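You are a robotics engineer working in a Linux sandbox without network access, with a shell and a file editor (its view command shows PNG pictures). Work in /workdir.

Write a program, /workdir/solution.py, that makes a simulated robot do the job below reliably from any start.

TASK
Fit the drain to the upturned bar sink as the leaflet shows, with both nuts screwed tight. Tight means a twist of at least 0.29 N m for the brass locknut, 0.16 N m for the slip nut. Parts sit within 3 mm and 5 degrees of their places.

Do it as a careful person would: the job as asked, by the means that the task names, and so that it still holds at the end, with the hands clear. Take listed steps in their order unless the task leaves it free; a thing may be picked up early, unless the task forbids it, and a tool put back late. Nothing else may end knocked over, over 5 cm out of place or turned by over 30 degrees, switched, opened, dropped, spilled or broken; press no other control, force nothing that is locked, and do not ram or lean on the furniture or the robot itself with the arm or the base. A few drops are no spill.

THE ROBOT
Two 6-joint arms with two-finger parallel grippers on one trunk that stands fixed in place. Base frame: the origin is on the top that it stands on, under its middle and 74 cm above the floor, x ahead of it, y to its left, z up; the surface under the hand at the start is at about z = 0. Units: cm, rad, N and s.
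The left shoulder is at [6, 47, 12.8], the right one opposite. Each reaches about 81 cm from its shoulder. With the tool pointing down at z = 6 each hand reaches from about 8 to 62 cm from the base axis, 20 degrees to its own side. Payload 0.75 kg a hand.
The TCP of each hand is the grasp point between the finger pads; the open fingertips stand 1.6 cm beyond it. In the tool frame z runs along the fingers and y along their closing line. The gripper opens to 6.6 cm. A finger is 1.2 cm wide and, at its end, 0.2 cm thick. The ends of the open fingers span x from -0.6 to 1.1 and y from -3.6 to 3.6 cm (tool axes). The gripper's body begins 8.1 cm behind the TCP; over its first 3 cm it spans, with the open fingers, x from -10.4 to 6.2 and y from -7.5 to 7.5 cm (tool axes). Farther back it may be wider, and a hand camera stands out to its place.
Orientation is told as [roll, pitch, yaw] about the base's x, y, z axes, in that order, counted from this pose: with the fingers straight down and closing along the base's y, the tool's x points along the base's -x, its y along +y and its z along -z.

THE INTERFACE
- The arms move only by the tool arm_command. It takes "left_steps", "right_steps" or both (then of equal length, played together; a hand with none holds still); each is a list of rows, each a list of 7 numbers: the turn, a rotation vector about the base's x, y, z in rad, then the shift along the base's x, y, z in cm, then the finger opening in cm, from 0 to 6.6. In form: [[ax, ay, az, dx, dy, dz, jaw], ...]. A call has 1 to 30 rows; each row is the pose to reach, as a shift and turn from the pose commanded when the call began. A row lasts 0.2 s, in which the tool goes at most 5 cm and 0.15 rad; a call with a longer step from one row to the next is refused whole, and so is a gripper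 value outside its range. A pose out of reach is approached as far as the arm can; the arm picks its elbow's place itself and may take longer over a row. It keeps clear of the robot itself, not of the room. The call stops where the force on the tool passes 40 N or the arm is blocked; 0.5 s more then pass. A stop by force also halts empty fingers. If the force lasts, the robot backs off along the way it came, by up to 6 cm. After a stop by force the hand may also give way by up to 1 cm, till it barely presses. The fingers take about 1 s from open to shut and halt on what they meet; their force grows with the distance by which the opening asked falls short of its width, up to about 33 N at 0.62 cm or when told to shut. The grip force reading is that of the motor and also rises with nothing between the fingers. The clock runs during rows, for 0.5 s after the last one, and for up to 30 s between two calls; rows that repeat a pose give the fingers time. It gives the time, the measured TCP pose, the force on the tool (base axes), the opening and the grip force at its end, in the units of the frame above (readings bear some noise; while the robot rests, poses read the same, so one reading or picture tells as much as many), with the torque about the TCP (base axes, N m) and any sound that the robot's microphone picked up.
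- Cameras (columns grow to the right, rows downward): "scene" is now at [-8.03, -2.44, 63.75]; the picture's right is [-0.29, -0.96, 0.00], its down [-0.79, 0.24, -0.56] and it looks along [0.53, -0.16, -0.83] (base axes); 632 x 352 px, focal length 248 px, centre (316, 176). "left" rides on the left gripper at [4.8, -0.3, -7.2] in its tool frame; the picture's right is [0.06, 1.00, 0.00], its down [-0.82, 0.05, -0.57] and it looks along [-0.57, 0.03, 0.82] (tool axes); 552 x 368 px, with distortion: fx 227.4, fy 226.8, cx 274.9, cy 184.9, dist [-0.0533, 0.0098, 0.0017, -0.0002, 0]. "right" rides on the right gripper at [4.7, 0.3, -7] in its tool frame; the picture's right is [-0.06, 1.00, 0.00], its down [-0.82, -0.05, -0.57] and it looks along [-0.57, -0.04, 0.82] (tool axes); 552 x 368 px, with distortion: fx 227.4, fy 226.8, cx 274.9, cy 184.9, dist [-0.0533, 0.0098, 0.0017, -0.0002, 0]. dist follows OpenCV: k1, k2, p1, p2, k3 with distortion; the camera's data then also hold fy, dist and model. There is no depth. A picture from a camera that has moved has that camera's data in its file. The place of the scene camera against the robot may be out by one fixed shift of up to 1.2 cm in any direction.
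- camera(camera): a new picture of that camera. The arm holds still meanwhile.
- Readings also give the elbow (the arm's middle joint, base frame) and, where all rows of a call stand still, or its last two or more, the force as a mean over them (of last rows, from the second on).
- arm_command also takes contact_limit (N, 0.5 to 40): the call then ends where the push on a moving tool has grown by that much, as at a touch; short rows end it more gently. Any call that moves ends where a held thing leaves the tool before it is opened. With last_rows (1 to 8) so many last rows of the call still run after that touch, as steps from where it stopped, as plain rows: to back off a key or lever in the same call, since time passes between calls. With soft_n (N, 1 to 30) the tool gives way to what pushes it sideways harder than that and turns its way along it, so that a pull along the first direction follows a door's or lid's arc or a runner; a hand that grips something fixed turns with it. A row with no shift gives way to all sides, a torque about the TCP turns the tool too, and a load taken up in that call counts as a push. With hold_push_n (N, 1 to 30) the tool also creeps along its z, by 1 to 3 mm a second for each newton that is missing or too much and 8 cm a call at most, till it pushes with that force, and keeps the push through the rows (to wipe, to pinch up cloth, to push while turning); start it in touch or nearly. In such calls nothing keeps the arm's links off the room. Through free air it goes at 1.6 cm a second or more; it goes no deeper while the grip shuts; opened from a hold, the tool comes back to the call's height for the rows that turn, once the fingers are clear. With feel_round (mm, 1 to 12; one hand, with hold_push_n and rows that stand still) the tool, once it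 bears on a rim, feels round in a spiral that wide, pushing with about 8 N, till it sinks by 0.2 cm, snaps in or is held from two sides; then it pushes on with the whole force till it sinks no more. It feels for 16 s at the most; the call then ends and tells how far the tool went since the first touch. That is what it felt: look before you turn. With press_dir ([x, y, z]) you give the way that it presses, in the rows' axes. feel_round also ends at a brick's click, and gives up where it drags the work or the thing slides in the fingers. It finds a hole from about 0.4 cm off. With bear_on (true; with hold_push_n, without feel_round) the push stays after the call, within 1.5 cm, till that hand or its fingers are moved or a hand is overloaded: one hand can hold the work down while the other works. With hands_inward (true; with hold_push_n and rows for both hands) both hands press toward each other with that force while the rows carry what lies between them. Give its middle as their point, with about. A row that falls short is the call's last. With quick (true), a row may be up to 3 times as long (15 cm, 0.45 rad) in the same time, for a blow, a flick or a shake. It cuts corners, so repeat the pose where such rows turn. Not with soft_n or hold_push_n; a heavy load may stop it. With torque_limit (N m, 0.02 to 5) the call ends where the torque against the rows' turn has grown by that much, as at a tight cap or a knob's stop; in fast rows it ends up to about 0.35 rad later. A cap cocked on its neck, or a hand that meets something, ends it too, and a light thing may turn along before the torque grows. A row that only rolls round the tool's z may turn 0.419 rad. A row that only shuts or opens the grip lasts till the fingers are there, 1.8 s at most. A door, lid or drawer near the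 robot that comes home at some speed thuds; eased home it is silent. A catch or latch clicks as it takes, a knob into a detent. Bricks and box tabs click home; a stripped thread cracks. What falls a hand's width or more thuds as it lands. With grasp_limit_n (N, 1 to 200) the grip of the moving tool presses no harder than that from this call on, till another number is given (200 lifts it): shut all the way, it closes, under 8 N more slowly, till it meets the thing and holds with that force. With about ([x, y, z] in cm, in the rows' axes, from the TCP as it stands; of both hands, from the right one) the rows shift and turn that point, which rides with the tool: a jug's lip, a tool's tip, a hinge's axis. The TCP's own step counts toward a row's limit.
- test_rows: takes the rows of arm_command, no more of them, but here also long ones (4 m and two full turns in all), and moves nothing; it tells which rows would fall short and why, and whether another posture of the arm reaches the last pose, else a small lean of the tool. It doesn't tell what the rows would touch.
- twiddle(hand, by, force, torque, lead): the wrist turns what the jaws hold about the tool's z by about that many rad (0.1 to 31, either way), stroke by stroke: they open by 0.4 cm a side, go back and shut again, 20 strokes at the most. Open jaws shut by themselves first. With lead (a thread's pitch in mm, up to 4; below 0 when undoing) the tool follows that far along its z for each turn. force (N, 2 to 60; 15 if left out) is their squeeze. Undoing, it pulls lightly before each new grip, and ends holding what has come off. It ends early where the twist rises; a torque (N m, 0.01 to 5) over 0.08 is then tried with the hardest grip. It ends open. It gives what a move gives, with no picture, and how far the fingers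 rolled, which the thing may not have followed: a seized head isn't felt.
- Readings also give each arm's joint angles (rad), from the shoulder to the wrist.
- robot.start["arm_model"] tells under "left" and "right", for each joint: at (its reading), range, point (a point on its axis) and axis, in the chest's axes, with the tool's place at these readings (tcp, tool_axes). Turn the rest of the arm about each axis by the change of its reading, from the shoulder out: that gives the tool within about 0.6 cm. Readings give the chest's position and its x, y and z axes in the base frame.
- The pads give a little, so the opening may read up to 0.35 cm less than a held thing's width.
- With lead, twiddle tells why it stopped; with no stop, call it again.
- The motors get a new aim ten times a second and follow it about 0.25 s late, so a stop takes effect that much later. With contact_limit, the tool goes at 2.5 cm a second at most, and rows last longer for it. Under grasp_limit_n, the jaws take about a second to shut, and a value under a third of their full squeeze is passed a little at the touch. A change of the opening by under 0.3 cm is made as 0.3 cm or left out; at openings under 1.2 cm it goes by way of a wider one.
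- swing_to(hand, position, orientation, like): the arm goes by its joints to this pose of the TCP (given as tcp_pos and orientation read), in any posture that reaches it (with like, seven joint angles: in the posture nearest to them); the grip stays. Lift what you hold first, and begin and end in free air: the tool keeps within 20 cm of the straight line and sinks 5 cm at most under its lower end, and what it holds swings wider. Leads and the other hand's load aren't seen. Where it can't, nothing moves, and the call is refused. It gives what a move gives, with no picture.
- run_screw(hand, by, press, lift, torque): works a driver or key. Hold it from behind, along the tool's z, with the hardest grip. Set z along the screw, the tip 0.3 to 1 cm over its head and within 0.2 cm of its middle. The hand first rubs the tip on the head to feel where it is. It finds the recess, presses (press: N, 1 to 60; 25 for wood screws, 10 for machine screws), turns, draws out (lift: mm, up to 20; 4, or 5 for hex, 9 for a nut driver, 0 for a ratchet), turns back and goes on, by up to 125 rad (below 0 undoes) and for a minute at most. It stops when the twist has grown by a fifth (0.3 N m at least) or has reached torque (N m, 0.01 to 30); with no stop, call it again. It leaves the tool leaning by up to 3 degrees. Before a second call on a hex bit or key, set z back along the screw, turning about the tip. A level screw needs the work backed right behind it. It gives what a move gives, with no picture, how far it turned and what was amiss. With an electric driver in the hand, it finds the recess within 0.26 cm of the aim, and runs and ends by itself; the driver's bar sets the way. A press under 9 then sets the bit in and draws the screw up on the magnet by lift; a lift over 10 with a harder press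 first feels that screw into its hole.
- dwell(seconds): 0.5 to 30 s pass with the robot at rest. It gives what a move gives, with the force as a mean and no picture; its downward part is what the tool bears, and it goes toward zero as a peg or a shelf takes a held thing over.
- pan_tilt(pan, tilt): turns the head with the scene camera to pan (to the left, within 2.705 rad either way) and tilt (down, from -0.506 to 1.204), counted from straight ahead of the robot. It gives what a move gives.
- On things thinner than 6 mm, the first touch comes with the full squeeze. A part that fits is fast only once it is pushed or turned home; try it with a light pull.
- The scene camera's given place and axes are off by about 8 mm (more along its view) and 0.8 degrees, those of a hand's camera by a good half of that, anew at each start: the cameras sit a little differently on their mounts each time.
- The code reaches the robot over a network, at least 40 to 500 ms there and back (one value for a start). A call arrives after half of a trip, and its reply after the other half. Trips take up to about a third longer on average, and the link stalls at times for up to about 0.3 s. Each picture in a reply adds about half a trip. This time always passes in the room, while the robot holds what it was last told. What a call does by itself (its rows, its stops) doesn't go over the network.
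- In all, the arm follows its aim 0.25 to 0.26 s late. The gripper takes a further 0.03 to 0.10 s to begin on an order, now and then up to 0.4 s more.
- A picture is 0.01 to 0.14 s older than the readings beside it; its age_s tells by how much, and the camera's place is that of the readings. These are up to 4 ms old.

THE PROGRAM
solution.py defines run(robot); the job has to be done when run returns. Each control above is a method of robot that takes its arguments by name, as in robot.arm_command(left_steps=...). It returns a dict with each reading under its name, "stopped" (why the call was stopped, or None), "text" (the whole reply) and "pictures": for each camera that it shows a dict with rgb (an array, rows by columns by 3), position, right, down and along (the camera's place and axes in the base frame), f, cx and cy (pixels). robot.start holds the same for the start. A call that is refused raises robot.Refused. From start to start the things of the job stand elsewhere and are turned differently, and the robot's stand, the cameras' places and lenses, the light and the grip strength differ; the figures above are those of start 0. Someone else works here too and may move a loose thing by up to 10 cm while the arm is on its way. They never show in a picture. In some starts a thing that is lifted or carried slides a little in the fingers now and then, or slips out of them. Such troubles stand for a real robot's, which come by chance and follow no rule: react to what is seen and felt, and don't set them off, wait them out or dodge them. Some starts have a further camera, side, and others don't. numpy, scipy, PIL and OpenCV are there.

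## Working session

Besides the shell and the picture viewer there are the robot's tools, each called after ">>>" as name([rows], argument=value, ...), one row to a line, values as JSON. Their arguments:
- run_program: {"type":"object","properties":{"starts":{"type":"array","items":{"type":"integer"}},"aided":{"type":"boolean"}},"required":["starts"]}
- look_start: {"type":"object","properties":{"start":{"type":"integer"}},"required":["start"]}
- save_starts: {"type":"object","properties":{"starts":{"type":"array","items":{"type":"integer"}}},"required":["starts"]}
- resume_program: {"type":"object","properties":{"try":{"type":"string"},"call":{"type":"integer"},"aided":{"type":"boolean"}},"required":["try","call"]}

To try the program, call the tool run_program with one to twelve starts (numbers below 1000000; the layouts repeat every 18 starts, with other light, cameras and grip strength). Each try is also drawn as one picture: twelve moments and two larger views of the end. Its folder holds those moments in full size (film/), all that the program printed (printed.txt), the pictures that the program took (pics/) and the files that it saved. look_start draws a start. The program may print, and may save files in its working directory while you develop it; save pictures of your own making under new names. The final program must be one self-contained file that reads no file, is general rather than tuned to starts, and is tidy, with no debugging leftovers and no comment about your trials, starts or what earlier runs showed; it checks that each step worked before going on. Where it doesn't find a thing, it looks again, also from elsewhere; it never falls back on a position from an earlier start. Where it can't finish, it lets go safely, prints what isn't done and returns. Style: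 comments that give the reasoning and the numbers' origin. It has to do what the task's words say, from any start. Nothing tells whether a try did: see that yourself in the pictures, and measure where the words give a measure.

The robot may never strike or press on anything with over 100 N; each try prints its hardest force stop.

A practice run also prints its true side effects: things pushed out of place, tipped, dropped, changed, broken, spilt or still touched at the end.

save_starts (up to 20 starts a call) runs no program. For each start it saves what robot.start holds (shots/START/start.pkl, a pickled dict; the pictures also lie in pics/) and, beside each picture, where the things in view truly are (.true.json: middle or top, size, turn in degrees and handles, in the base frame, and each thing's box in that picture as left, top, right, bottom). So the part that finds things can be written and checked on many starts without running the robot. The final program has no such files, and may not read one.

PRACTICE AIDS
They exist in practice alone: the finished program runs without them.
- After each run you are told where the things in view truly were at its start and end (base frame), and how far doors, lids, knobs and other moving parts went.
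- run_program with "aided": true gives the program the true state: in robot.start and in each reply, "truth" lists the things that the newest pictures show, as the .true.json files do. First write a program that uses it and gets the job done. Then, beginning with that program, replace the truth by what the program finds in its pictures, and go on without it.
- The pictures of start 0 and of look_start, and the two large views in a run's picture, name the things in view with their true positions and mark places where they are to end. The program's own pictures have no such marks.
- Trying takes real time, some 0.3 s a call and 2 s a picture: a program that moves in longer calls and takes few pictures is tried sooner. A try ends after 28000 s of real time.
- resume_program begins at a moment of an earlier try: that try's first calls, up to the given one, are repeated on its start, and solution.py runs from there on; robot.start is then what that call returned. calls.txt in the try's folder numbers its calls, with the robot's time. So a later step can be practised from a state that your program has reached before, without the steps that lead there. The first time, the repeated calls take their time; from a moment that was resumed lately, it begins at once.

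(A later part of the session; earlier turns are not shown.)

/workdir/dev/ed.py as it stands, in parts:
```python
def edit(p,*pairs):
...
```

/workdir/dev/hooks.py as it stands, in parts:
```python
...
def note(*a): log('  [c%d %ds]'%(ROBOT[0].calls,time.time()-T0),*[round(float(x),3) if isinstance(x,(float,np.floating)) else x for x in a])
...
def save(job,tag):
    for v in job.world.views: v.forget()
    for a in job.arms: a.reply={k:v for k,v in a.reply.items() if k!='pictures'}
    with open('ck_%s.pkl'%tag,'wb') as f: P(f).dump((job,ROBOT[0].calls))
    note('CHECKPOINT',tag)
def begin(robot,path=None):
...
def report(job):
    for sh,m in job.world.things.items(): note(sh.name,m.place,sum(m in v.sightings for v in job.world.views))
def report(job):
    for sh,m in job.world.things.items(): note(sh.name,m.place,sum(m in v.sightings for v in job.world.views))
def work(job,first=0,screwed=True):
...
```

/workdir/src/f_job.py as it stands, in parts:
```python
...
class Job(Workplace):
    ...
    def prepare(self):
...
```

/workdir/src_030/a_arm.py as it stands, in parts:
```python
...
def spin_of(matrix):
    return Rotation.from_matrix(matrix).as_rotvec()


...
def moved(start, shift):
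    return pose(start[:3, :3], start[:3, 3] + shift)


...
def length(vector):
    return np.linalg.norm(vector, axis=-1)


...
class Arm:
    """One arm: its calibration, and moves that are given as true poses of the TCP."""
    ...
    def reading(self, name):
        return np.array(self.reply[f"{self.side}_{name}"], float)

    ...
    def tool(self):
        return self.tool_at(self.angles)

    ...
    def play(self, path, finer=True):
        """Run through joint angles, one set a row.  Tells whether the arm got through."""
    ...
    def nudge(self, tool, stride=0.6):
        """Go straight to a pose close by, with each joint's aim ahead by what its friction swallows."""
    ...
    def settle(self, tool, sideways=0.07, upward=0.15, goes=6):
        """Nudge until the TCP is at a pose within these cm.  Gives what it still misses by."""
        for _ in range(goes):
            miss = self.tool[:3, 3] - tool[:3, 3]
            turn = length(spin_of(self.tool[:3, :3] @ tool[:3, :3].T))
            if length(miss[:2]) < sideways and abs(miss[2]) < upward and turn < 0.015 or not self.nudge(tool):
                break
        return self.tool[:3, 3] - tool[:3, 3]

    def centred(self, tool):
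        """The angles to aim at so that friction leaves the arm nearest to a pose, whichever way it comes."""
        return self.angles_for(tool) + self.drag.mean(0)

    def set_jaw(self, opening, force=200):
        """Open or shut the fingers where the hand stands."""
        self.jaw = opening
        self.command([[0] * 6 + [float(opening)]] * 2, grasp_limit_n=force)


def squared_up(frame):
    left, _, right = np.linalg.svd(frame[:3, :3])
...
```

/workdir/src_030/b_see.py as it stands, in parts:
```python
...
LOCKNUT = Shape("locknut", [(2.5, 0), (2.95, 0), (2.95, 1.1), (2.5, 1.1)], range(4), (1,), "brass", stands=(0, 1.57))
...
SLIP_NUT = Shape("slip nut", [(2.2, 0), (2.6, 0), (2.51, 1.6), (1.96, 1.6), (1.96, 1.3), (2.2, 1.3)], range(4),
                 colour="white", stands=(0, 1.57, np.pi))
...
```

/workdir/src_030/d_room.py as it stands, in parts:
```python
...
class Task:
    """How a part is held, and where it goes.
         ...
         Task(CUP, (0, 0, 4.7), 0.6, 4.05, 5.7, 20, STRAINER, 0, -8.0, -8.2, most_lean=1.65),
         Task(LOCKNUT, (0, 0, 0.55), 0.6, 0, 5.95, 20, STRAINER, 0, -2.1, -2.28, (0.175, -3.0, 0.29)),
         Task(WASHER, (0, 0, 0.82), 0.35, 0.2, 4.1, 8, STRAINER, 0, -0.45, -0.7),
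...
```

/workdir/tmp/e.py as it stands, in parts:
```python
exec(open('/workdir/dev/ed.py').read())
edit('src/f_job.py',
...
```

```bash
cd /workdir; cp -r src src_033; cat > tmp/e_tw.py <<'EOF'
exec(open('/workdir/dev/ed.py').read())
edit('src/a_arm.py',
('''        for _ in range(goes):
            miss = self.tool[:3, 3] - tool[:3, 3]
            turn = length(spin_of(self.tool[:3, :3] @ tool[:3, :3].T))
            if length(miss[:2]) < sideways and abs(miss[2]) < upward and turn < 0.015 or not self.nudge(tool):
                break
        return self.tool[:3, 3] - tool[:3, 3]
''','''        for _ in range(goes):
            miss = self.tool[:3, 3] - tool[:3, 3]
            turn = length(spin_of(self.tool[:3, :3] @ tool[:3, :3].T))
            there = length(miss[:2]) < sideways and abs(miss[2]) < upward and turn < 0.015
            if there or self.pressing or not self.nudge(tool):
                break
        # More goes would only press harder, so the hand eases off where it stands.
        if self.pressing and self.sure:
            note("easing off", self.reading("contact_force"), self.tool[:3, 3] - tool[:3, 3])
            self.play([self.centred(self.tool)] * 2)
            note("eased", self.reading("contact_force"), self.tool[:3, 3] - tool[:3, 3])
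        return self.tool[:3, 3] - tool[:3, 3]

    @property
    def pressing(self):
        """Whether the hand bears down on something: the joints' friction alone reads as up to 15 N."""
        return self.reading("contact_force")[2] > 18
'''))
EOF
python3 tmp/e_tw.py; cat > dev/r8.py <<'EOF'
def run(robot):
    job=begin(robot)
    job.prepare(); report(job); save(job,'0')
    close=Job.close_in; settle=Arm.settle; left={LOCKNUT:1,SLIP_NUT:1}
    def low(self,arm,shape,tool,sideways,upward):
        if upward<0.2 and left.get(shape):
            left[shape]-=1; tool=moved(tool,-0.2*Z); note('aiming low')
        return close(self,arm,shape,tool,sideways,upward)
    def logged(self,*a,**k):
        m=settle(self,*a,**k); note('settled',m,self.reading('contact_force')); return m
    Job.close_in=low; Arm.settle=logged
    work(job)
EOF
dev/mk.sh dev/r8.py
```

```text
(no output)
```

>>> run_program(starts=[187,198,199,200,201,202], aided=true)

```text
start 187: the program ran to its end; ended at 883 s after 483 calls; force stops 0; side effects: none; picture: runs/037_start187/film.png
truly, at the start (base frame, cm): rubber gasket middle [22.0, 37.5, 1.8], turned -90.0 degrees; friction ring middle [37.0, 37.5, 1.7], turned -90.0 degrees; pressure cup middle [30.4, -20.8, 2.6], turned 50.0 degrees; sealing washer middle [47.2, 2.7, 0.8], turned 31.0 degrees; flanged tailpiece middle [16.9, -12.4, 4.0], turned 7.0 degrees; slip nut middle [35.9, 58.5, 0.8], turned 119.0 degrees; drain leaflet middle [54.5, 34.9, 13.3], turned -89.0 degrees
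truly, at the end (base frame, cm): rubber gasket middle [27.5, 10.0, 11.4], turned -153.0 degrees; friction ring middle [27.6, 9.9, 11.7], turned -161.0 degrees; pressure cup middle [27.5, 10.0, 14.4], turned 106.0 degrees; flanged tailpiece middle [27.5, 10.1, 24.2], turned 45.0 degrees; brass locknut middle [27.5, 10.0, 17.5], turned 73.0 degrees; slip nut middle [27.5, 10.0, 20.1], turned 13.0 degrees; drain leaflet middle [54.5, 34.9, 13.3], turned -89.0 degrees
Going at it again: the friction ring slipped out of the fingers.
The locknut is home; the wrist read 0.83 N m on it, where 0.29 N m is asked.
The slip nut is home; the wrist read 0.65 N m on it, where 0.16 N m is asked.
ALL DONE

start 198: the program ran to its end; ended at 923 s after 539 calls; force stops 0; side effects: none; picture: runs/037_start198/film.png
truly, at the start (base frame, cm): rubber gasket middle [27.0, 22.5, 1.8], turned -90.0 degrees; friction ring middle [42.0, 22.5, 1.7], turned -90.0 degrees; pressure cup middle [43.6, -35.3, 2.6], turned -83.0 degrees; sealing washer middle [17.9, -35.7, 0.8], turned 71.0 degrees; flanged tailpiece middle [38.9, -48.8, 4.0], turned 68.0 degrees; brass locknut middle [30.1, -33.8, 0.6], turned -110.0 degrees; slip nut middle [34.8, 33.9, 0.8], turned -61.0 degrees
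truly, at the end (base frame, cm): rubber gasket middle [32.5, -5.0, 11.4], turned -103.0 degrees; friction ring middle [32.5, -5.0, 11.7], turned -123.0 degrees; pressure cup middle [32.5, -5.1, 14.4], turned -44.0 degrees; flanged tailpiece middle [32.5, -4.9, 24.2], turned 120.0 degrees; brass locknut middle [32.5, -5.0, 17.5], turned -96.0 degrees; slip nut middle [32.5, -5.0, 20.1], turned -123.0 degrees; drain leaflet middle [61.9, 24.9, 13.3], turned -93.0 degrees
Going at it again: the locknut slipped out of the fingers.
The locknut is home; the wrist read 0.83 N m on it, where 0.29 N m is asked.
Going at it again: the sealing washer slipped out of the fingers.
Going at it again: the fingers did not get down to the slip nut.
The slip nut is home; the wrist read 0.98 N m on it, where 0.16 N m is asked.
ALL DONE

start 199: the program ran to its end; ended at 740 s after 439 calls; force stops 0; side effects: none; picture: runs/037_start199/film.png
truly, at the start (base frame, cm): rubber gasket middle [17.0, 27.5, 1.8], turned -90.0 degrees; friction ring middle [32.0, 27.5, 1.7], turned -90.0 degrees; pressure cup middle [40.9, -19.6, 2.6], turned -43.0 degrees; flanged tailpiece middle [45.2, -35.7, 4.0], turned 119.0 degrees; brass locknut middle [23.3, -27.5, 0.6], turned 9.0 degrees; slip nut middle [24.4, 45.3, 0.8], turned 133.0 degrees; drain leaflet middle [50.3, 24.1, 13.3], turned -94.0 degrees
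truly, at the end (base frame, cm): rubber gasket middle [22.4, 0.0, 11.4], turned 180.0 degrees; friction ring middle [22.5, 0.0, 11.7], turned -163.0 degrees; pressure cup middle [22.5, 0.0, 14.4], turned -13.0 degrees; flanged tailpiece middle [22.5, -0.1, 24.3], turned 131.0 degrees; brass locknut middle [22.5, 0.0, 17.5], turned 28.0 degrees; slip nut middle [22.5, 0.0, 20.1], turned 165.0 degrees; drain leaflet middle [50.3, 24.1, 13.3], turned -94.0 degrees
The locknut is home; the wrist read 0.79 N m on it, where 0.29 N m is asked.
The slip nut is home; the wrist read 0.35 N m on it, where 0.16 N m is asked.
ALL DONE

start 200: the program ran to its end; ended at 863 s after 423 calls; force stops 1, the hardest at 46 N; side effects: none; picture: runs/037_start200/film.png
truly, at the start (base frame, cm): rubber gasket middle [17.0, 27.5, 1.8], turned -90.0 degrees; friction ring middle [32.0, 27.5, 1.7], turned -90.0 degrees; pressure cup middle [19.7, -35.9, 2.6], turned 156.0 degrees; sealing washer middle [30.6, -17.2, 0.8], turned -106.0 degrees; flanged tailpiece middle [43.8, -7.3, 4.0], turned 40.0 degrees; brass locknut middle [17.1, -22.8, 0.6], turned 73.0 degrees; slip nut middle [23.7, 40.3, 0.8], turned -77.0 degrees; drain leaflet middle [50.8, 22.9, 13.3], turned -91.0 degrees
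truly, at the end (base frame, cm): rubber gasket middle [22.5, 0.1, 11.4], turned -172.0 degrees; friction ring middle [22.5, 0.0, 11.7], turned -163.0 degrees; pressure cup middle [22.5, -0.1, 14.4], turned 67.0 degrees; flanged tailpiece middle [22.5, -0.1, 24.2], turned 0.0 degrees; brass locknut middle [22.5, 0.0, 17.5], turned -110.0 degrees; slip nut middle [22.5, 0.0, 20.1], turned -76.0 degrees; drain leaflet middle [50.8, 22.9, 13.3], turned -91.0 degrees
Going at it again: the fingers did not get down to the locknut.
The locknut is home; the wrist read 0.92 N m on it, where 0.29 N m is asked.
The slip nut is home; the wrist read 0.60 N m on it, where 0.16 N m is asked.
ALL DONE

start 201: the program ran to its end; ended at 672 s after 421 calls; force stops 0; side effects: none; picture: runs/037_start201/film.png
truly, at the start (base frame, cm): rubber gasket middle [27.0, 37.5, 1.8], turned -90.0 degrees; friction ring middle [42.0, 37.5, 1.7], turned -90.0 degrees; pressure cup middle [47.4, -21.0, 2.6], turned -122.0 degrees; sealing washer middle [17.7, -14.8, 0.8], turned -131.0 degrees; flanged tailpiece middle [34.1, -16.8, 4.0], turned 153.0 degrees; brass locknut middle [18.7, -24.9, 0.6], turned -167.0 degrees; slip nut middle [26.7, 54.3, 0.8], turned 70.0 degrees; drain leaflet middle [60.5, 35.9, 13.3], turned -86.0 degrees
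truly, at the end (base frame, cm): rubber gasket middle [32.6, 9.9, 11.4], turned -155.0 degrees; friction ring middle [32.5, 10.1, 11.7], turned -150.0 degrees; pressure cup middle [32.4, 10.0, 14.4], turned -124.0 degrees; flanged tailpiece middle [32.6, 10.0, 24.2], turned 139.0 degrees; brass locknut middle [32.5, 10.0, 17.5], turned 97.0 degrees; slip nut middle [32.5, 10.0, 20.1], turned -5.0 degrees; drain leaflet middle [60.5, 35.9, 13.3], turned -86.0 degrees
The locknut is home; the wrist read 0.53 N m on it, where 0.29 N m is asked.
The slip nut is home; the wrist read 0.38 N m on it, where 0.16 N m is asked.
ALL DONE

start 202: the program ran to its end; ended at 778 s after 427 calls; force stops 0; side effects: none; picture: runs/037_start202/film.png
truly, at the start (base frame, cm): rubber gasket middle [22.0, 32.5, 1.8], turned -90.0 degrees; friction ring middle [37.0, 32.5, 1.7], turned -90.0 degrees; pressure cup middle [45.0, -19.8, 2.6], turned -42.0 degrees; sealing washer middle [21.5, -28.5, 0.8], turned -119.0 degrees; flanged tailpiece middle [32.5, -28.6, 4.0], turned -166.0 degrees; brass locknut middle [4.1, -10.0, 0.6], turned -54.0 degrees; slip nut middle [27.3, 49.8, 0.8], turned 137.0 degrees; drain leaflet middle [55.9, 39.7, 13.3], turned -90.0 degrees
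truly, at the end (base frame, cm): rubber gasket middle [27.6, 5.0, 11.4], turned -156.0 degrees; friction ring middle [27.5, 5.0, 11.7], turned -154.0 degrees; pressure cup middle [27.5, 5.0, 14.4], turned -13.0 degrees; flanged tailpiece middle [27.6, 5.0, 24.3], turned -147.0 degrees; brass locknut middle [27.5, 5.0, 17.5], turned -151.0 degrees; slip nut middle [27.5, 5.0, 20.1], turned 64.0 degrees; drain leaflet middle [55.9, 39.7, 13.3], turned -90.0 degrees
The locknut is home; the wrist read 0.67 N m on it, where 0.29 N m is asked.
The slip nut is home; the wrist read 0.43 N m on it, where 0.16 N m is asked.
ALL DONE
```

```bash
cd /workdir; cp dev/solution_032.py solution.py; R=$(ls runs | tail -1 | cut -c1-3); for d in runs/${R}_*; do echo == $d; grep -E -A3 "aiming low|easing off" $d/log.txt | grep -v -E "held|^--" | cut -c1-150; grep STOPPED $d/log.txt | cut -c1-150; done; python3 - <<EOF
import glob,re,numpy as np
F=[]
for f in glob.glob('runs/${R}_*/log.txt'):
    for l in open(f):
        if '] settled ' in l: F.append(np.array(re.findall(r'\[([^\]\[]*)\]',l)[2].split(),float))
F=np.array(F); print(len(F),np.sort(F[:,2])[-15:])
EOF
```

```text
== runs/off_*grep: runs/off_*/log.txt: No such file or directory
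grep: runs/off_*/log.txt: No such file or directory
Traceback (most recent call last):
  File "<stdin>", line 6, in <module>
IndexError: too many indices for array: array is 1-dimensional, but 2 were indexed
```

```bash
cd /workdir; R=037; for d in runs/${R}_*; do echo == $d; grep -E -A3 "aiming low|easing off" $d/log.txt | grep -v -E "held|^--" | cut -c1-150; grep STOPPED $d/log.txt | cut -c1-150; done; python3 - <<EOF
import glob,re,numpy as np
F=[]
for f in glob.glob('runs/${R}_*/log.txt'):
    for l in open(f):
        if '] settled ' in l: F.append(np.array(re.findall(r'\[([^\]\[]*)\]',l)[2].split(),float))
F=np.array(F); print(len(F),np.sort(F[:,2])[-15:])
EOF
```

```text
== runs/037_start187
  [c189 611s] aiming low
  [c191 615s] easing off [-8.7 -2.  19.2] [-0.231 -0.027  0.114]
  [c192 616s] eased [-0.4 -1.2  2.7] [-0.219 -0.006  0.115]
  [c192 616s] settled [-0.219 -0.006  0.115] [-0.4 -1.2  2.7]
  [c193 619s] grip locknut [-0.221 -0.007 -0.087] 5.77 19.0
  [c380 1071s] aiming low
  [c382 1074s] settled [ 0.091 -0.014 -0.007] [0.6 0.  2.3]
  [c383 1076s] grip slip nut [ 0.071  0.025 -0.238] 5.46 12.2
      truth c384 slip nut [35.7, 58.4, 5.6] 1
  [c104 352s] STOPPED arm_command stopped in row 7 (left hand): the held thing left the tool; the commanded pose is now the measured one t: 218.7 | le
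== runs/037_start198
  [c196 611s] aiming low
  [c199 614s] easing off [-2.5 -1.5 19.3] [0.059 0.047 0.16 ]
  [c200 616s] eased [1.5 1.  0.2] [0.059 0.048 0.18 ]
  [c200 616s] settled [0.059 0.048 0.18 ] [1.5 1.  0.2]
  [c201 618s] grip locknut [ 0.059  0.047 -0.021] 6.01 17.9
  [c403 1129s] aiming low
  [c405 1131s] easing off [-20.5   6.2  19.8] [-0.32   0.006 -0.009]
  [c406 1132s] eased [-0.5  1.5  2.1] [-0.365  0.048  0.012]
  [c406 1132s] settled [-0.365  0.048  0.012] [-0.5  1.5  2.1]
  [c406 1132s] miss [-0.365  0.048  0.012]
  [c204 626s] STOPPED arm_command stopped in row 6 (right hand): the held thing left the tool; the commanded pose is now the measured one t: 354.7 | l
  [c332 962s] STOPPED arm_command stopped in row 8 (right hand): the held thing left the tool; the commanded pose is now the measured one t: 573.2 | l
== runs/037_start199
  [c190 580s] aiming low
  [c192 583s] easing off [-8.1 -8.4 19.3] [-0.047  0.041  0.154]
  [c193 584s] eased [-1.4 -0.6  4.2] [-0.047  0.041  0.163]
  [c193 584s] settled [-0.047  0.041  0.163] [-1.4 -0.6  4.2]
  [c194 586s] grip locknut [-0.017  0.011 -0.027] 6.0 17.0
  [c333 912s] aiming low
  [c335 914s] settled [ 0.087 -0.014  0.06 ] [ 0.5  3.1 10.3]
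  [c336 916s] grip slip nut [ 0.047 -0.044 -0.149] 5.53 13.0
      truth c337 slip nut [24.5, 45.1, 5.7] 0
== runs/037_start200
  [c166 611s] aiming low
  [c167 613s] STOPPED arm_command stopped in row 5 (right hand): the force on the tool passed its limit at 46 N (the readings are from after the stop)
  [c167 613s] miss [1. 1. 1.]
  [c168 616s] MISHAP the fingers did not get down to the locknut
  [c333 1067s] aiming low
  [c334 1069s] settled [-0.04  -0.004  0.076] [-1.9  3.4 10.9]
  [c335 1072s] grip slip nut [-0.036 -0.043 -0.133] 5.24 12.5
      truth c336 slip nut [23.5, 39.8, 5.6] 0
  [c167 613s] STOPPED arm_command stopped in row 5 (right hand): the force on the tool passed its limit at 46 N (the readings are from after the stop)
== runs/037_start201
  [c169 508s] aiming low
  [c175 516s] easing off [ 0.4 -9.1 19.2] [ 0.143 -0.037  0.097]
  [c176 517s] eased [ 0.4 -0.1 -0.1] [ 0.134 -0.079  0.118]
  [c176 517s] settled [ 0.134 -0.079  0.118] [ 0.4 -0.1 -0.1]
  [c177 520s] grip locknut [ 0.154 -0.079 -0.083] 5.73 22.0
  [c332 887s] aiming low
  [c333 888s] settled [-0.014  0.075 -0.033] [-0.4 -1.1  6.2]
  [c334 890s] grip slip nut [-0.033  0.193 -0.229] 5.54 14.1
      truth c335 slip nut [26.7, 54.4, 5.8] 0
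== runs/037_start202
  [c166 561s] aiming low
  [c170 566s] settled [ 0.016  0.002 -0.002] [ 1.2  2.4 -1. ]
  [c171 569s] grip locknut [-0.056 -0.052 -0.184] 5.8 18.7
      truth c172 brass locknut [3.9, -10.3, 4.8] 1
  [c336 982s] aiming low
  [c337 983s] settled [-0.022  0.01   0.064] [-0.4  1.   1.1]
  [c338 985s] grip slip nut [ 0.035  0.039 -0.164] 5.5 12.4
      truth c339 slip nut [27.6, 49.8, 5.9] 1
420 [ 3.2  3.2  3.5  3.9  4.2  4.7  6.2  6.4  9.5 10.3 10.9 11.  11.7 12.2
 12.4]
```

```bash
cd /workdir; cat > tmp/e_tw.py <<'EOF'
exec(open('/workdir/dev/ed.py').read())
edit('src/d_room.py',('Task(LOCKNUT, (0, 0, 0.55), 0.6, 0, 5.95,','Task(LOCKNUT, (0, 0, 0.55), 0.6, 0.1, 5.95,'))
EOF
python3 tmp/e_tw.py; python3 dev/final.py; cp solution.py dev/solution_038.py; md5sum solution.py; diff dev/solution_032.py solution.py
```

```text
unused ['run']
undefined []
lines 2016 long []
5578faad110c5dac6a93dc5ac7c4b089  solution.py
296c296,297
<             if length(miss[:2]) < sideways and abs(miss[2]) < upward and turn < 0.015 or not self.nudge(tool):
---
>             there = length(miss[:2]) < sideways and abs(miss[2]) < upward and turn < 0.015
>             if there or self.pressing or not self.nudge(tool):
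297a299,301
>         # More goes would only press harder, so the hand eases off where it stands.
>         if self.pressing and self.sure:
>             self.play([self.centred(self.tool)] * 2)
299a304,308
>     @property
>     def pressing(self):
>         """Whether the hand bears down on something: the joints' friction alone reads as up to 15 N."""
>         return self.reading("contact_force")[2] > 18
> 
1111c1120
<          Task(LOCKNUT, (0, 0, 0.55), 0.6, 0, 5.95, 20, STRAINER, 0, -2.1, -2.28, (0.175, -3.0, 0.29)),
---
>          Task(LOCKNUT, (0, 0, 0.55), 0.6, 0.1, 5.95, 20, STRAINER, 0, -2.1, -2.28, (0.175, -3.0, 0.29)),
```

>>> run_program(starts=[204,205,206,207,208,209,210,211,212,213,214,215])

```text
start 204: the program ran to its end; ended at 728 s after 444 calls; force stops 0; side effects: none; picture: runs/038_start204/film.png
truly, at the start (base frame, cm): rubber gasket middle [22.0, 27.5, 1.8], turned -90.0 degrees; friction ring middle [37.0, 27.5, 1.7], turned -90.0 degrees; pressure cup middle [50.2, -13.3, 2.6], turned -147.0 degrees; sealing washer middle [17.3, -23.2, 0.8], turned 18.0 degrees; flanged tailpiece middle [41.2, -39.1, 4.0], turned -134.0 degrees; brass locknut middle [8.4, -31.2, 0.6], turned -169.0 degrees; slip nut middle [32.4, 40.9, 0.8], turned -170.0 degrees; drain leaflet middle [55.8, 27.9, 13.3], turned -86.0 degrees
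truly, at the end (base frame, cm): rubber gasket middle [27.6, 0.0, 11.4], turned -122.0 degrees; friction ring middle [27.6, 0.0, 11.7], turned -144.0 degrees; pressure cup middle [27.4, -0.1, 14.4], turned -122.0 degrees; flanged tailpiece middle [27.5, 0.0, 24.3], turned -74.0 degrees; brass locknut middle [27.5, 0.0, 17.5], turned 53.0 degrees; slip nut middle [27.5, 0.0, 20.1], turned -69.0 degrees; drain leaflet middle [55.8, 27.9, 13.3], turned -86.0 degrees
The locknut is home; the wrist read 0.80 N m on it, where 0.29 N m is asked.
The slip nut is home; the wrist read 0.32 N m on it, where 0.16 N m is asked.
The drain is fitted: each part was seen in its place, and both nuts are tight.

start 205: the program ran to its end; ended at 761 s after 474 calls; force stops 0; side effects: none; picture: runs/038_start205/film.png
truly, at the start (base frame, cm): rubber gasket middle [22.0, 37.5, 1.8], turned -90.0 degrees; friction ring middle [37.0, 37.5, 1.7], turned -90.0 degrees; pressure cup middle [30.4, -20.8, 2.6], turned 50.0 degrees; sealing washer middle [47.2, 2.7, 0.8], turned 31.0 degrees; flanged tailpiece middle [16.9, -12.4, 4.0], turned 7.0 degrees; slip nut middle [35.9, 58.5, 0.8], turned 119.0 degrees; drain leaflet middle [54.5, 34.9, 13.3], turned -89.0 degrees
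truly, at the end (base frame, cm): friction ring middle [27.4, 10.0, 11.7], turned -154.0 degrees; pressure cup middle [27.6, 9.9, 14.4], turned 109.0 degrees; flanged tailpiece middle [27.6, 10.0, 24.2], turned 46.0 degrees; brass locknut middle [27.5, 10.0, 17.5], turned 104.0 degrees; slip nut middle [27.5, 10.0, 20.1], turned 19.0 degrees; drain leaflet middle [54.5, 34.9, 13.3], turned -89.0 degrees
The locknut is home; the wrist read 0.67 N m on it, where 0.29 N m is asked.
Going at it again: the sealing washer does not lie as it seemed to.
Going at it again: the sealing washer is not where it was.
The slip nut is home; the wrist read 0.59 N m on it, where 0.16 N m is asked.
The drain is fitted: each part was seen in its place, and both nuts are tight.

start 206: the program ran to its end; ended at 835 s after 423 calls; force stops 0; side effects: none; picture: runs/038_start206/film.png
truly, at the start (base frame, cm): rubber gasket middle [22.0, 27.5, 1.8], turned -90.0 degrees; friction ring middle [37.0, 27.5, 1.7], turned -90.0 degrees; pressure cup middle [39.1, -33.2, 2.6], turned -142.0 degrees; sealing washer middle [2.2, -15.9, 0.8], turned -19.0 degrees; flanged tailpiece middle [40.1, -19.4, 4.0], turned 65.0 degrees; brass locknut middle [8.0, -32.8, 0.6], turned -150.0 degrees; slip nut middle [33.3, 48.8, 0.8], turned -49.0 degrees; drain leaflet middle [57.3, 20.7, 13.3], turned -90.0 degrees
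truly, at the end (base frame, cm): rubber gasket middle [27.4, 0.0, 11.4], turned 174.0 degrees; friction ring middle [27.5, 0.1, 11.7], turned -136.0 degrees; pressure cup middle [27.4, 0.0, 14.4], turned -96.0 degrees; flanged tailpiece middle [27.6, 0.0, 24.2], turned 72.0 degrees; brass locknut middle [27.5, 0.0, 17.5], turned -67.0 degrees; slip nut middle [27.5, 0.0, 20.1], turned -83.0 degrees; drain leaflet middle [57.3, 20.7, 13.3], turned -90.0 degrees
The locknut is home; the wrist read 0.62 N m on it, where 0.29 N m is asked.
The slip nut is home; the wrist read 0.35 N m on it, where 0.16 N m is asked.
The drain is fitted: each part was seen in its place, and both nuts are tight.

start 207: the program ran to its end; ended at 746 s after 441 calls; force stops 0; side effects: none; picture: runs/038_start207/film.png
truly, at the start (base frame, cm): rubber gasket middle [22.0, 27.5, 1.8], turned -90.0 degrees; friction ring middle [37.0, 27.5, 1.7], turned -90.0 degrees; pressure cup middle [51.6, -9.4, 2.6], turned -163.0 degrees; sealing washer middle [32.9, -25.2, 0.8], turned -62.0 degrees; flanged tailpiece middle [23.9, -39.0, 4.0], turned -14.0 degrees; brass locknut middle [2.9, -11.5, 0.6], turned -32.0 degrees; slip nut middle [21.5, 41.5, 0.8], turned -22.0 degrees; drain leaflet middle [57.1, 23.8, 13.3], turned -88.0 degrees
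truly, at the end (base frame, cm): rubber gasket middle [27.4, 0.0, 11.4], turned 177.0 degrees; friction ring middle [27.5, 0.1, 11.7], turned 108.0 degrees; pressure cup middle [27.5, 0.1, 14.4], turned -141.0 degrees; flanged tailpiece middle [27.6, 0.0, 24.2], turned -13.0 degrees; brass locknut middle [27.5, 0.0, 17.5], turned -172.0 degrees; slip nut middle [27.5, 0.0, 20.1], turned 28.0 degrees; drain leaflet middle [57.1, 23.8, 13.3], turned -88.0 degrees
Going at it again: the friction ring slipped out of the fingers.
Going at it again: the friction ring does not lie as it seemed to.
Going at it again: the friction ring is not where it was.
The locknut is home; the wrist read 1.76 N m on it, where 0.29 N m is asked.
The slip nut is home; the wrist read 0.62 N m on it, where 0.16 N m is asked.
The drain is fitted: each part was seen in its place, and both nuts are tight.

start 208: the program ran to its end; ended at 1102 s after 559 calls; force stops 0; side effects: none; picture: runs/038_start208/film.png
truly, at the start (base frame, cm): rubber gasket middle [27.0, 27.5, 1.8], turned -90.0 degrees; friction ring middle [42.0, 27.5, 1.7], turned -90.0 degrees; pressure cup middle [50.9, -22.2, 2.6], turned -128.0 degrees; sealing washer middle [14.6, -23.8, 0.8], turned -66.0 degrees; flanged tailpiece middle [41.9, -45.5, 4.0], turned 65.0 degrees; brass locknut middle [31.4, -31.8, 0.6], turned -157.0 degrees; slip nut middle [39.4, 40.6, 0.8], turned -61.0 degrees
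truly, at the end (base frame, cm): rubber gasket middle [32.5, 0.1, 11.4], turned -126.0 degrees; friction ring middle [32.5, 0.0, 11.7], turned -115.0 degrees; pressure cup middle [32.6, -0.1, 14.4], turned -97.0 degrees; flanged tailpiece middle [32.5, -0.1, 24.3], turned 135.0 degrees; brass locknut middle [32.5, 0.0, 17.5], turned -139.0 degrees; slip nut middle [32.5, 0.0, 20.1], turned -106.0 degrees; drain leaflet middle [60.8, 26.2, 13.3], turned -94.0 degrees
Going at it again: the rubber gasket slipped out of the fingers.
The locknut is home; the wrist read 0.59 N m on it, where 0.29 N m is asked.
Going at it again: the tailpiece is not where it was.
Going at it again: the slip nut had to be set down for a better grasp.
The slip nut is home; the wrist read 0.36 N m on it, where 0.16 N m is asked.
The drain is fitted: each part was seen in its place, and both nuts are tight.

start 209: the program ran to its end; ended at 703 s after 457 calls; force stops 0; side effects: none; picture: runs/038_start209/film.png
truly, at the start (base frame, cm): rubber gasket middle [27.0, 22.5, 1.8], turned -90.0 degrees; friction ring middle [42.0, 22.5, 1.7], turned -90.0 degrees; pressure cup middle [50.3, -29.3, 2.6], turned 32.0 degrees; sealing washer middle [48.3, -46.7, 0.8], turned 79.0 degrees; flanged tailpiece middle [22.5, -26.1, 4.0], turned 33.0 degrees; brass locknut middle [30.9, -29.4, 0.6], turned -89.0 degrees; slip nut middle [43.7, 41.2, 0.8], turned 132.0 degrees; drain leaflet middle [61.6, 28.8, 13.3], turned -86.0 degrees
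truly, at the end (base frame, cm): rubber gasket middle [32.5, -4.9, 11.4], turned -115.0 degrees; friction ring middle [32.5, -5.0, 11.7], turned -102.0 degrees; pressure cup middle [32.7, -5.1, 14.4], turned 69.0 degrees; flanged tailpiece middle [32.5, -5.0, 24.3], turned 2.0 degrees; brass locknut middle [32.5, -5.0, 17.5], turned -5.0 degrees; slip nut middle [32.5, -5.0, 20.1], turned 70.0 degrees; drain leaflet middle [61.6, 28.8, 13.3], turned -86.0 degrees
The locknut is home; the wrist read 0.96 N m on it, where 0.29 N m is asked.
The slip nut is home; the wrist read 0.60 N m on it, where 0.16 N m is asked.
The drain is fitted: each part was seen in its place, and both nuts are tight.

start 210: the program ran to its end; ended at 982 s after 506 calls; force stops 0; side effects: none; picture: runs/038_start210/film.png
truly, at the start (base frame, cm): rubber gasket middle [22.0, 22.5, 1.8], turned -90.0 degrees; friction ring middle [37.0, 22.5, 1.7], turned -90.0 degrees; pressure cup middle [48.6, -11.5, 2.6], turned -62.0 degrees; sealing washer middle [29.2, -36.2, 0.8], turned -110.0 degrees; flanged tailpiece middle [37.6, -51.0, 4.0], turned 98.0 degrees; brass locknut middle [34.1, -26.9, 0.6], turned 131.0 degrees; slip nut middle [33.5, 41.7, 0.8], turned -94.0 degrees; drain leaflet middle [56.7, 22.4, 13.3], turned -91.0 degrees
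truly, at the end (base frame, cm): rubber gasket middle [27.5, -5.0, 11.4], turned -107.0 degrees; friction ring middle [27.5, -5.0, 11.7], turned -116.0 degrees; pressure cup middle [27.4, -5.0, 14.4], turned -38.0 degrees; flanged tailpiece middle [27.5, -5.0, 24.3], turned 170.0 degrees; brass locknut middle [27.5, -5.0, 17.5], turned -140.0 degrees; slip nut middle [27.5, -5.0, 20.1], turned -124.0 degrees; drain leaflet middle [56.7, 22.4, 13.3], turned -91.0 degrees
Going at it again: the pressure cup slipped out of the fingers.
Going at it again: the locknut slipped out of the fingers.
The locknut is home; the wrist read 0.73 N m on it, where 0.29 N m is asked.
The slip nut is home; the wrist read 0.36 N m on it, where 0.16 N m is asked.
The drain is fitted: each part was seen in its place, and both nuts are tight.

start 211: the program ran to its end; ended at 649 s after 413 calls; force stops 0; side effects: none; picture: runs/038_start211/film.png
truly, at the start (base frame, cm): rubber gasket middle [17.0, 32.5, 1.8], turned -90.0 degrees; friction ring middle [32.0, 32.5, 1.7], turned -90.0 degrees; pressure cup middle [30.2, -32.4, 2.6], turned -158.0 degrees; sealing washer middle [18.2, -23.0, 0.8], turned -99.0 degrees; flanged tailpiece middle [36.1, -14.4, 4.0], turned -117.0 degrees; brass locknut middle [6.5, -31.3, 0.6], turned -107.0 degrees; slip nut middle [19.9, 50.4, 0.8], turned -9.0 degrees; drain leaflet middle [50.1, 31.8, 13.3], turned -91.0 degrees
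truly, at the end (base frame, cm): rubber gasket middle [22.4, 5.0, 11.4], turned -147.0 degrees; friction ring middle [22.4, 5.0, 11.7], turned -164.0 degrees; pressure cup middle [22.5, 5.0, 14.4], turned -117.0 degrees; flanged tailpiece middle [22.6, 5.0, 24.3], turned -101.0 degrees; brass locknut middle [22.5, 5.0, 17.5], turned 115.0 degrees; slip nut middle [22.5, 5.0, 20.1], turned 9.0 degrees; drain leaflet middle [50.1, 31.8, 13.3], turned -91.0 degrees
The locknut is home; the wrist read 0.94 N m on it, where 0.29 N m is asked.
The slip nut is home; the wrist read 0.55 N m on it, where 0.16 N m is asked.
The drain is fitted: each part was seen in its place, and both nuts are tight.

start 212: the program ran to its end; ended at 791 s after 464 calls; force stops 0; side effects: none; picture: runs/038_start212/film.png
truly, at the start (base frame, cm): rubber gasket middle [22.0, 27.5, 1.8], turned -90.0 degrees; friction ring middle [37.0, 27.5, 1.7], turned -90.0 degrees; pressure cup middle [45.9, -23.2, 2.6], turned 176.0 degrees; sealing washer middle [1.6, -23.5, 0.8], turned -14.0 degrees; flanged tailpiece middle [32.0, -42.4, 4.0], turned 81.0 degrees; brass locknut middle [23.7, -24.7, 0.6], turned 92.0 degrees; slip nut middle [26.2, 46.9, 0.8], turned -48.0 degrees; drain leaflet middle [54.9, 33.7, 13.3], turned -88.0 degrees
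truly, at the end (base frame, cm): rubber gasket middle [27.4, 0.0, 11.4], turned 173.0 degrees; friction ring middle [27.6, 0.1, 11.7], turned -134.0 degrees; pressure cup middle [27.5, -0.1, 14.4], turned -148.0 degrees; flanged tailpiece middle [27.5, 0.1, 24.3], turned 133.0 degrees; brass locknut middle [27.5, 0.0, 17.5], turned 95.0 degrees; slip nut middle [27.5, 0.0, 20.1], turned 76.0 degrees; drain leaflet middle [54.9, 33.7, 13.3], turned -88.0 degrees
The locknut is home; the wrist read 0.67 N m on it, where 0.29 N m is asked.
The slip nut is home; the wrist read 0.36 N m on it, where 0.16 N m is asked.
The drain is fitted: each part was seen in its place, and both nuts are tight.

start 213: the program ran to its end; ended at 813 s after 477 calls; force stops 0; side effects: none; picture: runs/038_start213/film.png
truly, at the start (base frame, cm): rubber gasket middle [27.0, 32.5, 1.8], turned -90.0 degrees; friction ring middle [42.0, 32.5, 1.7], turned -90.0 degrees; pressure cup middle [50.7, -20.1, 2.6], turned -32.0 degrees; sealing washer middle [54.1, -31.9, 0.8], turned -22.0 degrees; flanged tailpiece middle [29.8, -17.6, 4.0], turned 155.0 degrees; brass locknut middle [33.5, -33.1, 0.6], turned 175.0 degrees; slip nut middle [32.3, 50.1, 0.8], turned -117.0 degrees; drain leaflet middle [59.3, 21.2, 13.3], turned -91.0 degrees
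truly, at the end (base frame, cm): rubber gasket middle [32.6, 5.1, 11.4], turned -131.0 degrees; friction ring middle [32.5, 5.0, 11.7], turned -152.0 degrees; pressure cup middle [32.5, 4.9, 14.4], turned 8.0 degrees; flanged tailpiece middle [32.6, 5.0, 24.2], turned 147.0 degrees; brass locknut middle [32.5, 5.0, 17.5], turned 164.0 degrees; slip nut middle [32.5, 5.0, 20.1], turned 173.0 degrees; drain leaflet middle [59.3, 21.2, 13.3], turned -91.0 degrees
Going at it again: the pressure cup is not where it was.
The locknut is home; the wrist read 0.71 N m on it, where 0.29 N m is asked.
Going at it again: the sealing washer slipped out of the fingers.
Going at it again: the slip nut slipped out of the fingers.
The slip nut is home; the wrist read 0.61 N m on it, where 0.16 N m is asked.
The drain is fitted: each part was seen in its place, and both nuts are tight.

start 214: the program ran to its end; ended at 823 s after 477 calls; force stops 0; side effects: none; picture: runs/038_start214/film.png
truly, at the start (base frame, cm): rubber gasket middle [27.0, 27.5, 1.8], turned -90.0 degrees; friction ring middle [42.0, 27.5, 1.7], turned -90.0 degrees; pressure cup middle [54.0, -4.3, 2.6], turned -156.0 degrees; sealing washer middle [48.0, -26.3, 0.8], turned 101.0 degrees; flanged tailpiece middle [57.3, -20.0, 4.0], turned 80.0 degrees; brass locknut middle [11.7, -23.8, 0.6], turned -34.0 degrees; slip nut middle [27.6, 49.6, 0.8], turned -68.0 degrees
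truly, at the end (base frame, cm): rubber gasket middle [32.5, 0.0, 11.4], turned -100.0 degrees; friction ring middle [32.5, 0.0, 11.7], turned -119.0 degrees; pressure cup middle [32.5, 0.0, 14.4], turned -175.0 degrees; sealing washer middle [32.5, 0.0, 20.1], turned 135.0 degrees; flanged tailpiece middle [32.5, 0.0, 24.3], turned 113.0 degrees; brass locknut middle [32.5, 0.0, 17.5], turned -171.0 degrees; slip nut middle [32.5, 0.0, 20.1], turned 161.0 degrees; drain leaflet middle [60.6, 35.5, 13.3], turned -93.0 degrees
The locknut is home; the wrist read 0.55 N m on it, where 0.29 N m is asked.
The slip nut is home; the wrist read 0.37 N m on it, where 0.16 N m is asked.
The drain is fitted: each part was seen in its place, and both nuts are tight.

start 215: the program ran to its end; ended at 870 s after 494 calls; force stops 0; side effects: none; picture: runs/038_start215/film.png
truly, at the start (base frame, cm): rubber gasket middle [22.0, 22.5, 1.8], turned -90.0 degrees; friction ring middle [37.0, 22.5, 1.7], turned -90.0 degrees; pressure cup middle [37.4, -30.6, 2.6], turned -21.0 degrees; sealing washer middle [8.6, -34.1, 0.8], turned 171.0 degrees; flanged tailpiece middle [41.4, -50.3, 4.0], turned -39.0 degrees; brass locknut middle [22.4, -44.3, 0.6], turned -73.0 degrees; slip nut middle [30.6, 34.1, 0.8], turned -114.0 degrees; drain leaflet middle [55.7, 18.3, 13.3], turned -90.0 degrees
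truly, at the end (base frame, cm): rubber gasket middle [27.4, -5.0, 11.4], turned 152.0 degrees; friction ring middle [27.5, -4.9, 11.7], turned -110.0 degrees; pressure cup middle [27.4, -5.1, 14.4], turned 12.0 degrees; flanged tailpiece middle [27.5, -5.0, 24.2], turned 29.0 degrees; brass locknut middle [27.5, -5.0, 17.5], turned -43.0 degrees; slip nut middle [27.5, -5.0, 20.1], turned 87.0 degrees; drain leaflet middle [55.7, 18.3, 13.3], turned -90.0 degrees
Going at it again: the friction ring slipped out of the fingers.
The locknut is home; the wrist read 0.88 N m on it, where 0.29 N m is asked.
Going at it again: the slip nut is not where it was.
The slip nut is home; the wrist read 0.57 N m on it, where 0.16 N m is asked.
The drain is fitted: each part was seen in its place, and both nuts are tight.
```

>>> run_program(starts=[216,217,218,219,220,221])

```text
start 216: the program ran to its end; ended at 745 s after 452 calls; force stops 0; side effects: none; picture: runs/039_start216/film.png
truly, at the start (base frame, cm): rubber gasket middle [27.0, 22.5, 1.8], turned -90.0 degrees; friction ring middle [42.0, 22.5, 1.7], turned -90.0 degrees; pressure cup middle [43.6, -35.3, 2.6], turned -83.0 degrees; sealing washer middle [17.9, -35.7, 0.8], turned 71.0 degrees; flanged tailpiece middle [38.9, -48.8, 4.0], turned 68.0 degrees; brass locknut middle [30.1, -33.8, 0.6], turned -110.0 degrees; slip nut middle [34.8, 33.9, 0.8], turned -61.0 degrees
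truly, at the end (base frame, cm): rubber gasket middle [32.5, -5.0, 11.4], turned -102.0 degrees; friction ring middle [32.5, -4.9, 11.7], turned -113.0 degrees; pressure cup middle [32.6, -5.0, 14.4], turned -44.0 degrees; flanged tailpiece middle [32.5, -5.0, 24.3], turned 129.0 degrees; brass locknut middle [32.5, -5.0, 17.5], turned -113.0 degrees; slip nut middle [32.5, -5.0, 20.1], turned -131.0 degrees; drain leaflet middle [61.9, 24.9, 13.3], turned -93.0 degrees
Going at it again: the locknut is not where it was.
The locknut is home; the wrist read 0.69 N m on it, where 0.29 N m is asked.
The slip nut is home; the wrist read 0.33 N m on it, where 0.16 N m is asked.
The drain is fitted: each part was seen in its place, and both nuts are tight.

start 217: the program ran to its end; ended at 716 s after 454 calls; force stops 0; side effects: none; picture: runs/039_start217/film.png
truly, at the start (base frame, cm): rubber gasket middle [17.0, 27.5, 1.8], turned -90.0 degrees; friction ring middle [32.0, 27.5, 1.7], turned -90.0 degrees; pressure cup middle [40.9, -19.6, 2.6], turned -43.0 degrees; sealing washer middle [11.9, -22.0, 0.8], turned -1.0 degrees; flanged tailpiece middle [45.2, -35.7, 4.0], turned 119.0 degrees; brass locknut middle [23.3, -27.5, 0.6], turned 9.0 degrees; slip nut middle [24.4, 45.3, 0.8], turned 133.0 degrees; drain leaflet middle [50.3, 24.1, 13.3], turned -94.0 degrees
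truly, at the end (base frame, cm): rubber gasket middle [22.5, 0.1, 11.4], turned -172.0 degrees; friction ring middle [22.6, 0.0, 11.7], turned -163.0 degrees; pressure cup middle [22.4, 0.0, 14.4], turned -11.0 degrees; flanged tailpiece middle [22.5, 0.0, 24.3], turned 126.0 degrees; brass locknut middle [22.5, 0.0, 17.5], turned 8.0 degrees; slip nut middle [22.5, 0.0, 20.1], turned 101.0 degrees; drain leaflet middle [50.3, 24.1, 13.3], turned -94.0 degrees
The locknut is home; the wrist read 1.04 N m on it, where 0.29 N m is asked.
The slip nut is home; the wrist read 0.72 N m on it, where 0.16 N m is asked.
The drain is fitted: each part was seen in its place, and both nuts are tight.

start 218: the program ran to its end; ended at 795 s after 425 calls; force stops 0; side effects: none; picture: runs/039_start218/film.png
truly, at the start (base frame, cm): rubber gasket middle [17.0, 27.5, 1.8], turned -90.0 degrees; friction ring middle [32.0, 27.5, 1.7], turned -90.0 degrees; pressure cup middle [19.7, -35.9, 2.6], turned 156.0 degrees; sealing washer middle [30.6, -17.2, 0.8], turned -106.0 degrees; flanged tailpiece middle [43.8, -7.3, 4.0], turned 40.0 degrees; brass locknut middle [17.1, -22.8, 0.6], turned 73.0 degrees; slip nut middle [23.7, 40.3, 0.8], turned -77.0 degrees; drain leaflet middle [50.8, 22.9, 13.3], turned -91.0 degrees
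truly, at the end (base frame, cm): rubber gasket middle [22.4, 0.0, 11.4], turned -173.0 degrees; friction ring middle [22.6, 0.0, 11.7], turned -161.0 degrees; pressure cup middle [22.6, 0.1, 14.4], turned 67.0 degrees; flanged tailpiece middle [22.5, 0.0, 24.3], turned 31.0 degrees; brass locknut middle [22.5, 0.0, 17.5], turned 10.0 degrees; slip nut middle [22.5, 0.0, 20.1], turned -23.0 degrees; drain leaflet middle [50.8, 22.9, 13.3], turned -91.0 degrees
The locknut is home; the wrist read 0.68 N m on it, where 0.29 N m is asked.
The slip nut is home; the wrist read 0.34 N m on it, where 0.16 N m is asked.
The drain is fitted: each part was seen in its place, and both nuts are tight.

start 219: the program ran to its end; ended at 764 s after 487 calls; force stops 0; side effects: none; picture: runs/039_start219/film.png
truly, at the start (base frame, cm): rubber gasket middle [27.0, 37.5, 1.8], turned -90.0 degrees; friction ring middle [42.0, 37.5, 1.7], turned -90.0 degrees; pressure cup middle [47.4, -21.0, 2.6], turned -122.0 degrees; sealing washer middle [17.7, -14.8, 0.8], turned -131.0 degrees; flanged tailpiece middle [34.1, -16.8, 4.0], turned 153.0 degrees; brass locknut middle [18.7, -24.9, 0.6], turned -167.0 degrees; slip nut middle [26.7, 54.3, 0.8], turned 70.0 degrees; drain leaflet middle [60.5, 35.9, 13.3], turned -86.0 degrees
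truly, at the end (base frame, cm): rubber gasket middle [32.5, 10.1, 11.4], turned -148.0 degrees; friction ring middle [32.5, 10.0, 11.7], turned -157.0 degrees; pressure cup middle [32.4, 10.0, 14.4], turned -120.0 degrees; sealing washer middle [32.5, 9.9, 20.1], turned -101.0 degrees; flanged tailpiece middle [32.5, 10.0, 24.3], turned 139.0 degrees; brass locknut middle [32.5, 10.0, 17.5], turned 97.0 degrees; slip nut middle [32.5, 10.0, 20.1], turned -9.0 degrees; drain leaflet middle [60.5, 35.9, 13.3], turned -86.0 degrees
Going at it again: the friction ring slipped out of the fingers.
Going at it again: the friction ring slipped out of the fingers.
The locknut is home; the wrist read 0.81 N m on it, where 0.29 N m is asked.
The slip nut is home; the wrist read 0.35 N m on it, where 0.16 N m is asked.
The drain is fitted: each part was seen in its place, and both nuts are tight.

start 220: the program ran to its end; ended at 853 s after 480 calls; force stops 0; side effects: none; picture: runs/039_start220/film.png
truly, at the start (base frame, cm): rubber gasket middle [22.0, 32.5, 1.8], turned -90.0 degrees; friction ring middle [37.0, 32.5, 1.7], turned -90.0 degrees; pressure cup middle [45.0, -19.8, 2.6], turned -42.0 degrees; sealing washer middle [21.5, -28.5, 0.8], turned -119.0 degrees; flanged tailpiece middle [32.5, -28.6, 4.0], turned -166.0 degrees; brass locknut middle [4.1, -10.0, 0.6], turned -54.0 degrees; slip nut middle [27.3, 49.8, 0.8], turned 137.0 degrees; drain leaflet middle [55.9, 39.7, 13.3], turned -90.0 degrees
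truly, at the end (base frame, cm): rubber gasket middle [27.6, 5.0, 11.4], turned -157.0 degrees; friction ring middle [27.6, 5.0, 11.7], turned -156.0 degrees; pressure cup middle [27.5, 4.9, 14.4], turned -62.0 degrees; flanged tailpiece middle [27.5, 5.0, 24.2], turned -146.0 degrees; brass locknut middle [27.5, 5.0, 17.5], turned -166.0 degrees; slip nut middle [27.5, 5.0, 20.1], turned 15.0 degrees; drain leaflet middle [55.9, 39.7, 13.3], turned -90.0 degrees
Going at it again: the pressure cup slipped out of the fingers.
Going at it again: the pressure cup is not where it was.
The locknut is home; the wrist read 0.82 N m on it, where 0.29 N m is asked.
The slip nut is home; the wrist read 0.52 N m on it, where 0.16 N m is asked.
The drain is fitted: each part was seen in its place, and both nuts are tight.

start 221: the program ran to its end; ended at 920 s after 451 calls; force stops 0; side effects: none; picture: runs/039_start221/film.png
truly, at the start (base frame, cm): rubber gasket middle [22.0, 22.5, 1.8], turned -90.0 degrees; friction ring middle [37.0, 22.5, 1.7], turned -90.0 degrees; pressure cup middle [47.0, -42.2, 2.6], turned -79.0 degrees; sealing washer middle [29.1, -43.8, 0.8], turned 43.0 degrees; flanged tailpiece middle [47.0, -30.5, 4.0], turned 20.0 degrees; slip nut middle [26.6, 38.7, 0.8], turned -130.0 degrees; drain leaflet middle [55.3, 30.1, 13.3], turned -92.0 degrees
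truly, at the end (base frame, cm): rubber gasket middle [27.5, -5.0, 11.4], turned 151.0 degrees; friction ring middle [27.5, -5.1, 11.7], turned -130.0 degrees; pressure cup middle [27.4, -5.0, 14.4], turned -25.0 degrees; flanged tailpiece middle [27.5, -5.0, 24.3], turned 84.0 degrees; brass locknut middle [27.5, -5.0, 17.5], turned -76.0 degrees; slip nut middle [27.5, -5.0, 20.1], turned -112.0 degrees; drain leaflet middle [55.3, 30.1, 13.3], turned -92.0 degrees
Going at it again: the friction ring slipped out of the fingers.
The locknut is home; the wrist read 0.68 N m on it, where 0.29 N m is asked.
The slip nut is home; the wrist read 0.34 N m on it, where 0.16 N m is asked.
The drain is fitted: each part was seen in its place, and both nuts are tight.
```

```bash
cd /workdir; python3 dev/check.py 038; python3 dev/check.py 039; python3 - <<'EOF'
import cv2,numpy as np
for k in ('wash','last'):
    im=np.vstack([cv2.imread('/workdir/tmp/%s_%s.png'%(k,r)) for r in ('038','039')])
    cv2.imwrite('/workdir/tmp/%s_final.png'%k,cv2.resize(im,None,fx=0.8,fy=0.8,interpolation=cv2.INTER_AREA))
EOF
cat runs/03[89]_*/printed.txt | grep -v "is home" | sort | uniq -c | sort -rn; for n in "The locknut" "The slip nut"; do cat runs/03[89]_*/printed.txt | grep "^$n" | grep -o "read [0-9.]*" | sort | sed -n '1p;$p'; done; md5sum solution.py runs/03[89]_*/solution.py | cut -c1-32 | uniq -c
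```

```text
     18 The drain is fitted: each part was seen in its place, and both nuts are tight.
      5 Going at it again: the friction ring slipped out of the fingers.
      2 Going at it again: the pressure cup slipped out of the fingers.
      2 Going at it again: the pressure cup is not where it was.
      1 Going at it again: the tailpiece is not where it was.
      1 Going at it again: the slip nut slipped out of the fingers.
      1 Going at it again: the slip nut is not where it was.
      1 Going at it again: the slip nut had to be set down for a better grasp.
      1 Going at it again: the sealing washer slipped out of the fingers.
      1 Going at it again: the sealing washer is not where it was.
      1 Going at it again: the sealing washer does not lie as it seemed to.
      1 Going at it again: the rubber gasket slipped out of the fingers.
      1 Going at it again: the locknut slipped out of the fingers.
      1 Going at it again: the locknut is not where it was.
      1 Going at it again: the friction ring is not where it was.
      1 Going at it again: the friction ring does not lie as it seemed to.
read 0.55
read 1.76
read 0.32
read 0.72
     19 5578faad110c5dac6a93dc5ac7c4b089
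```

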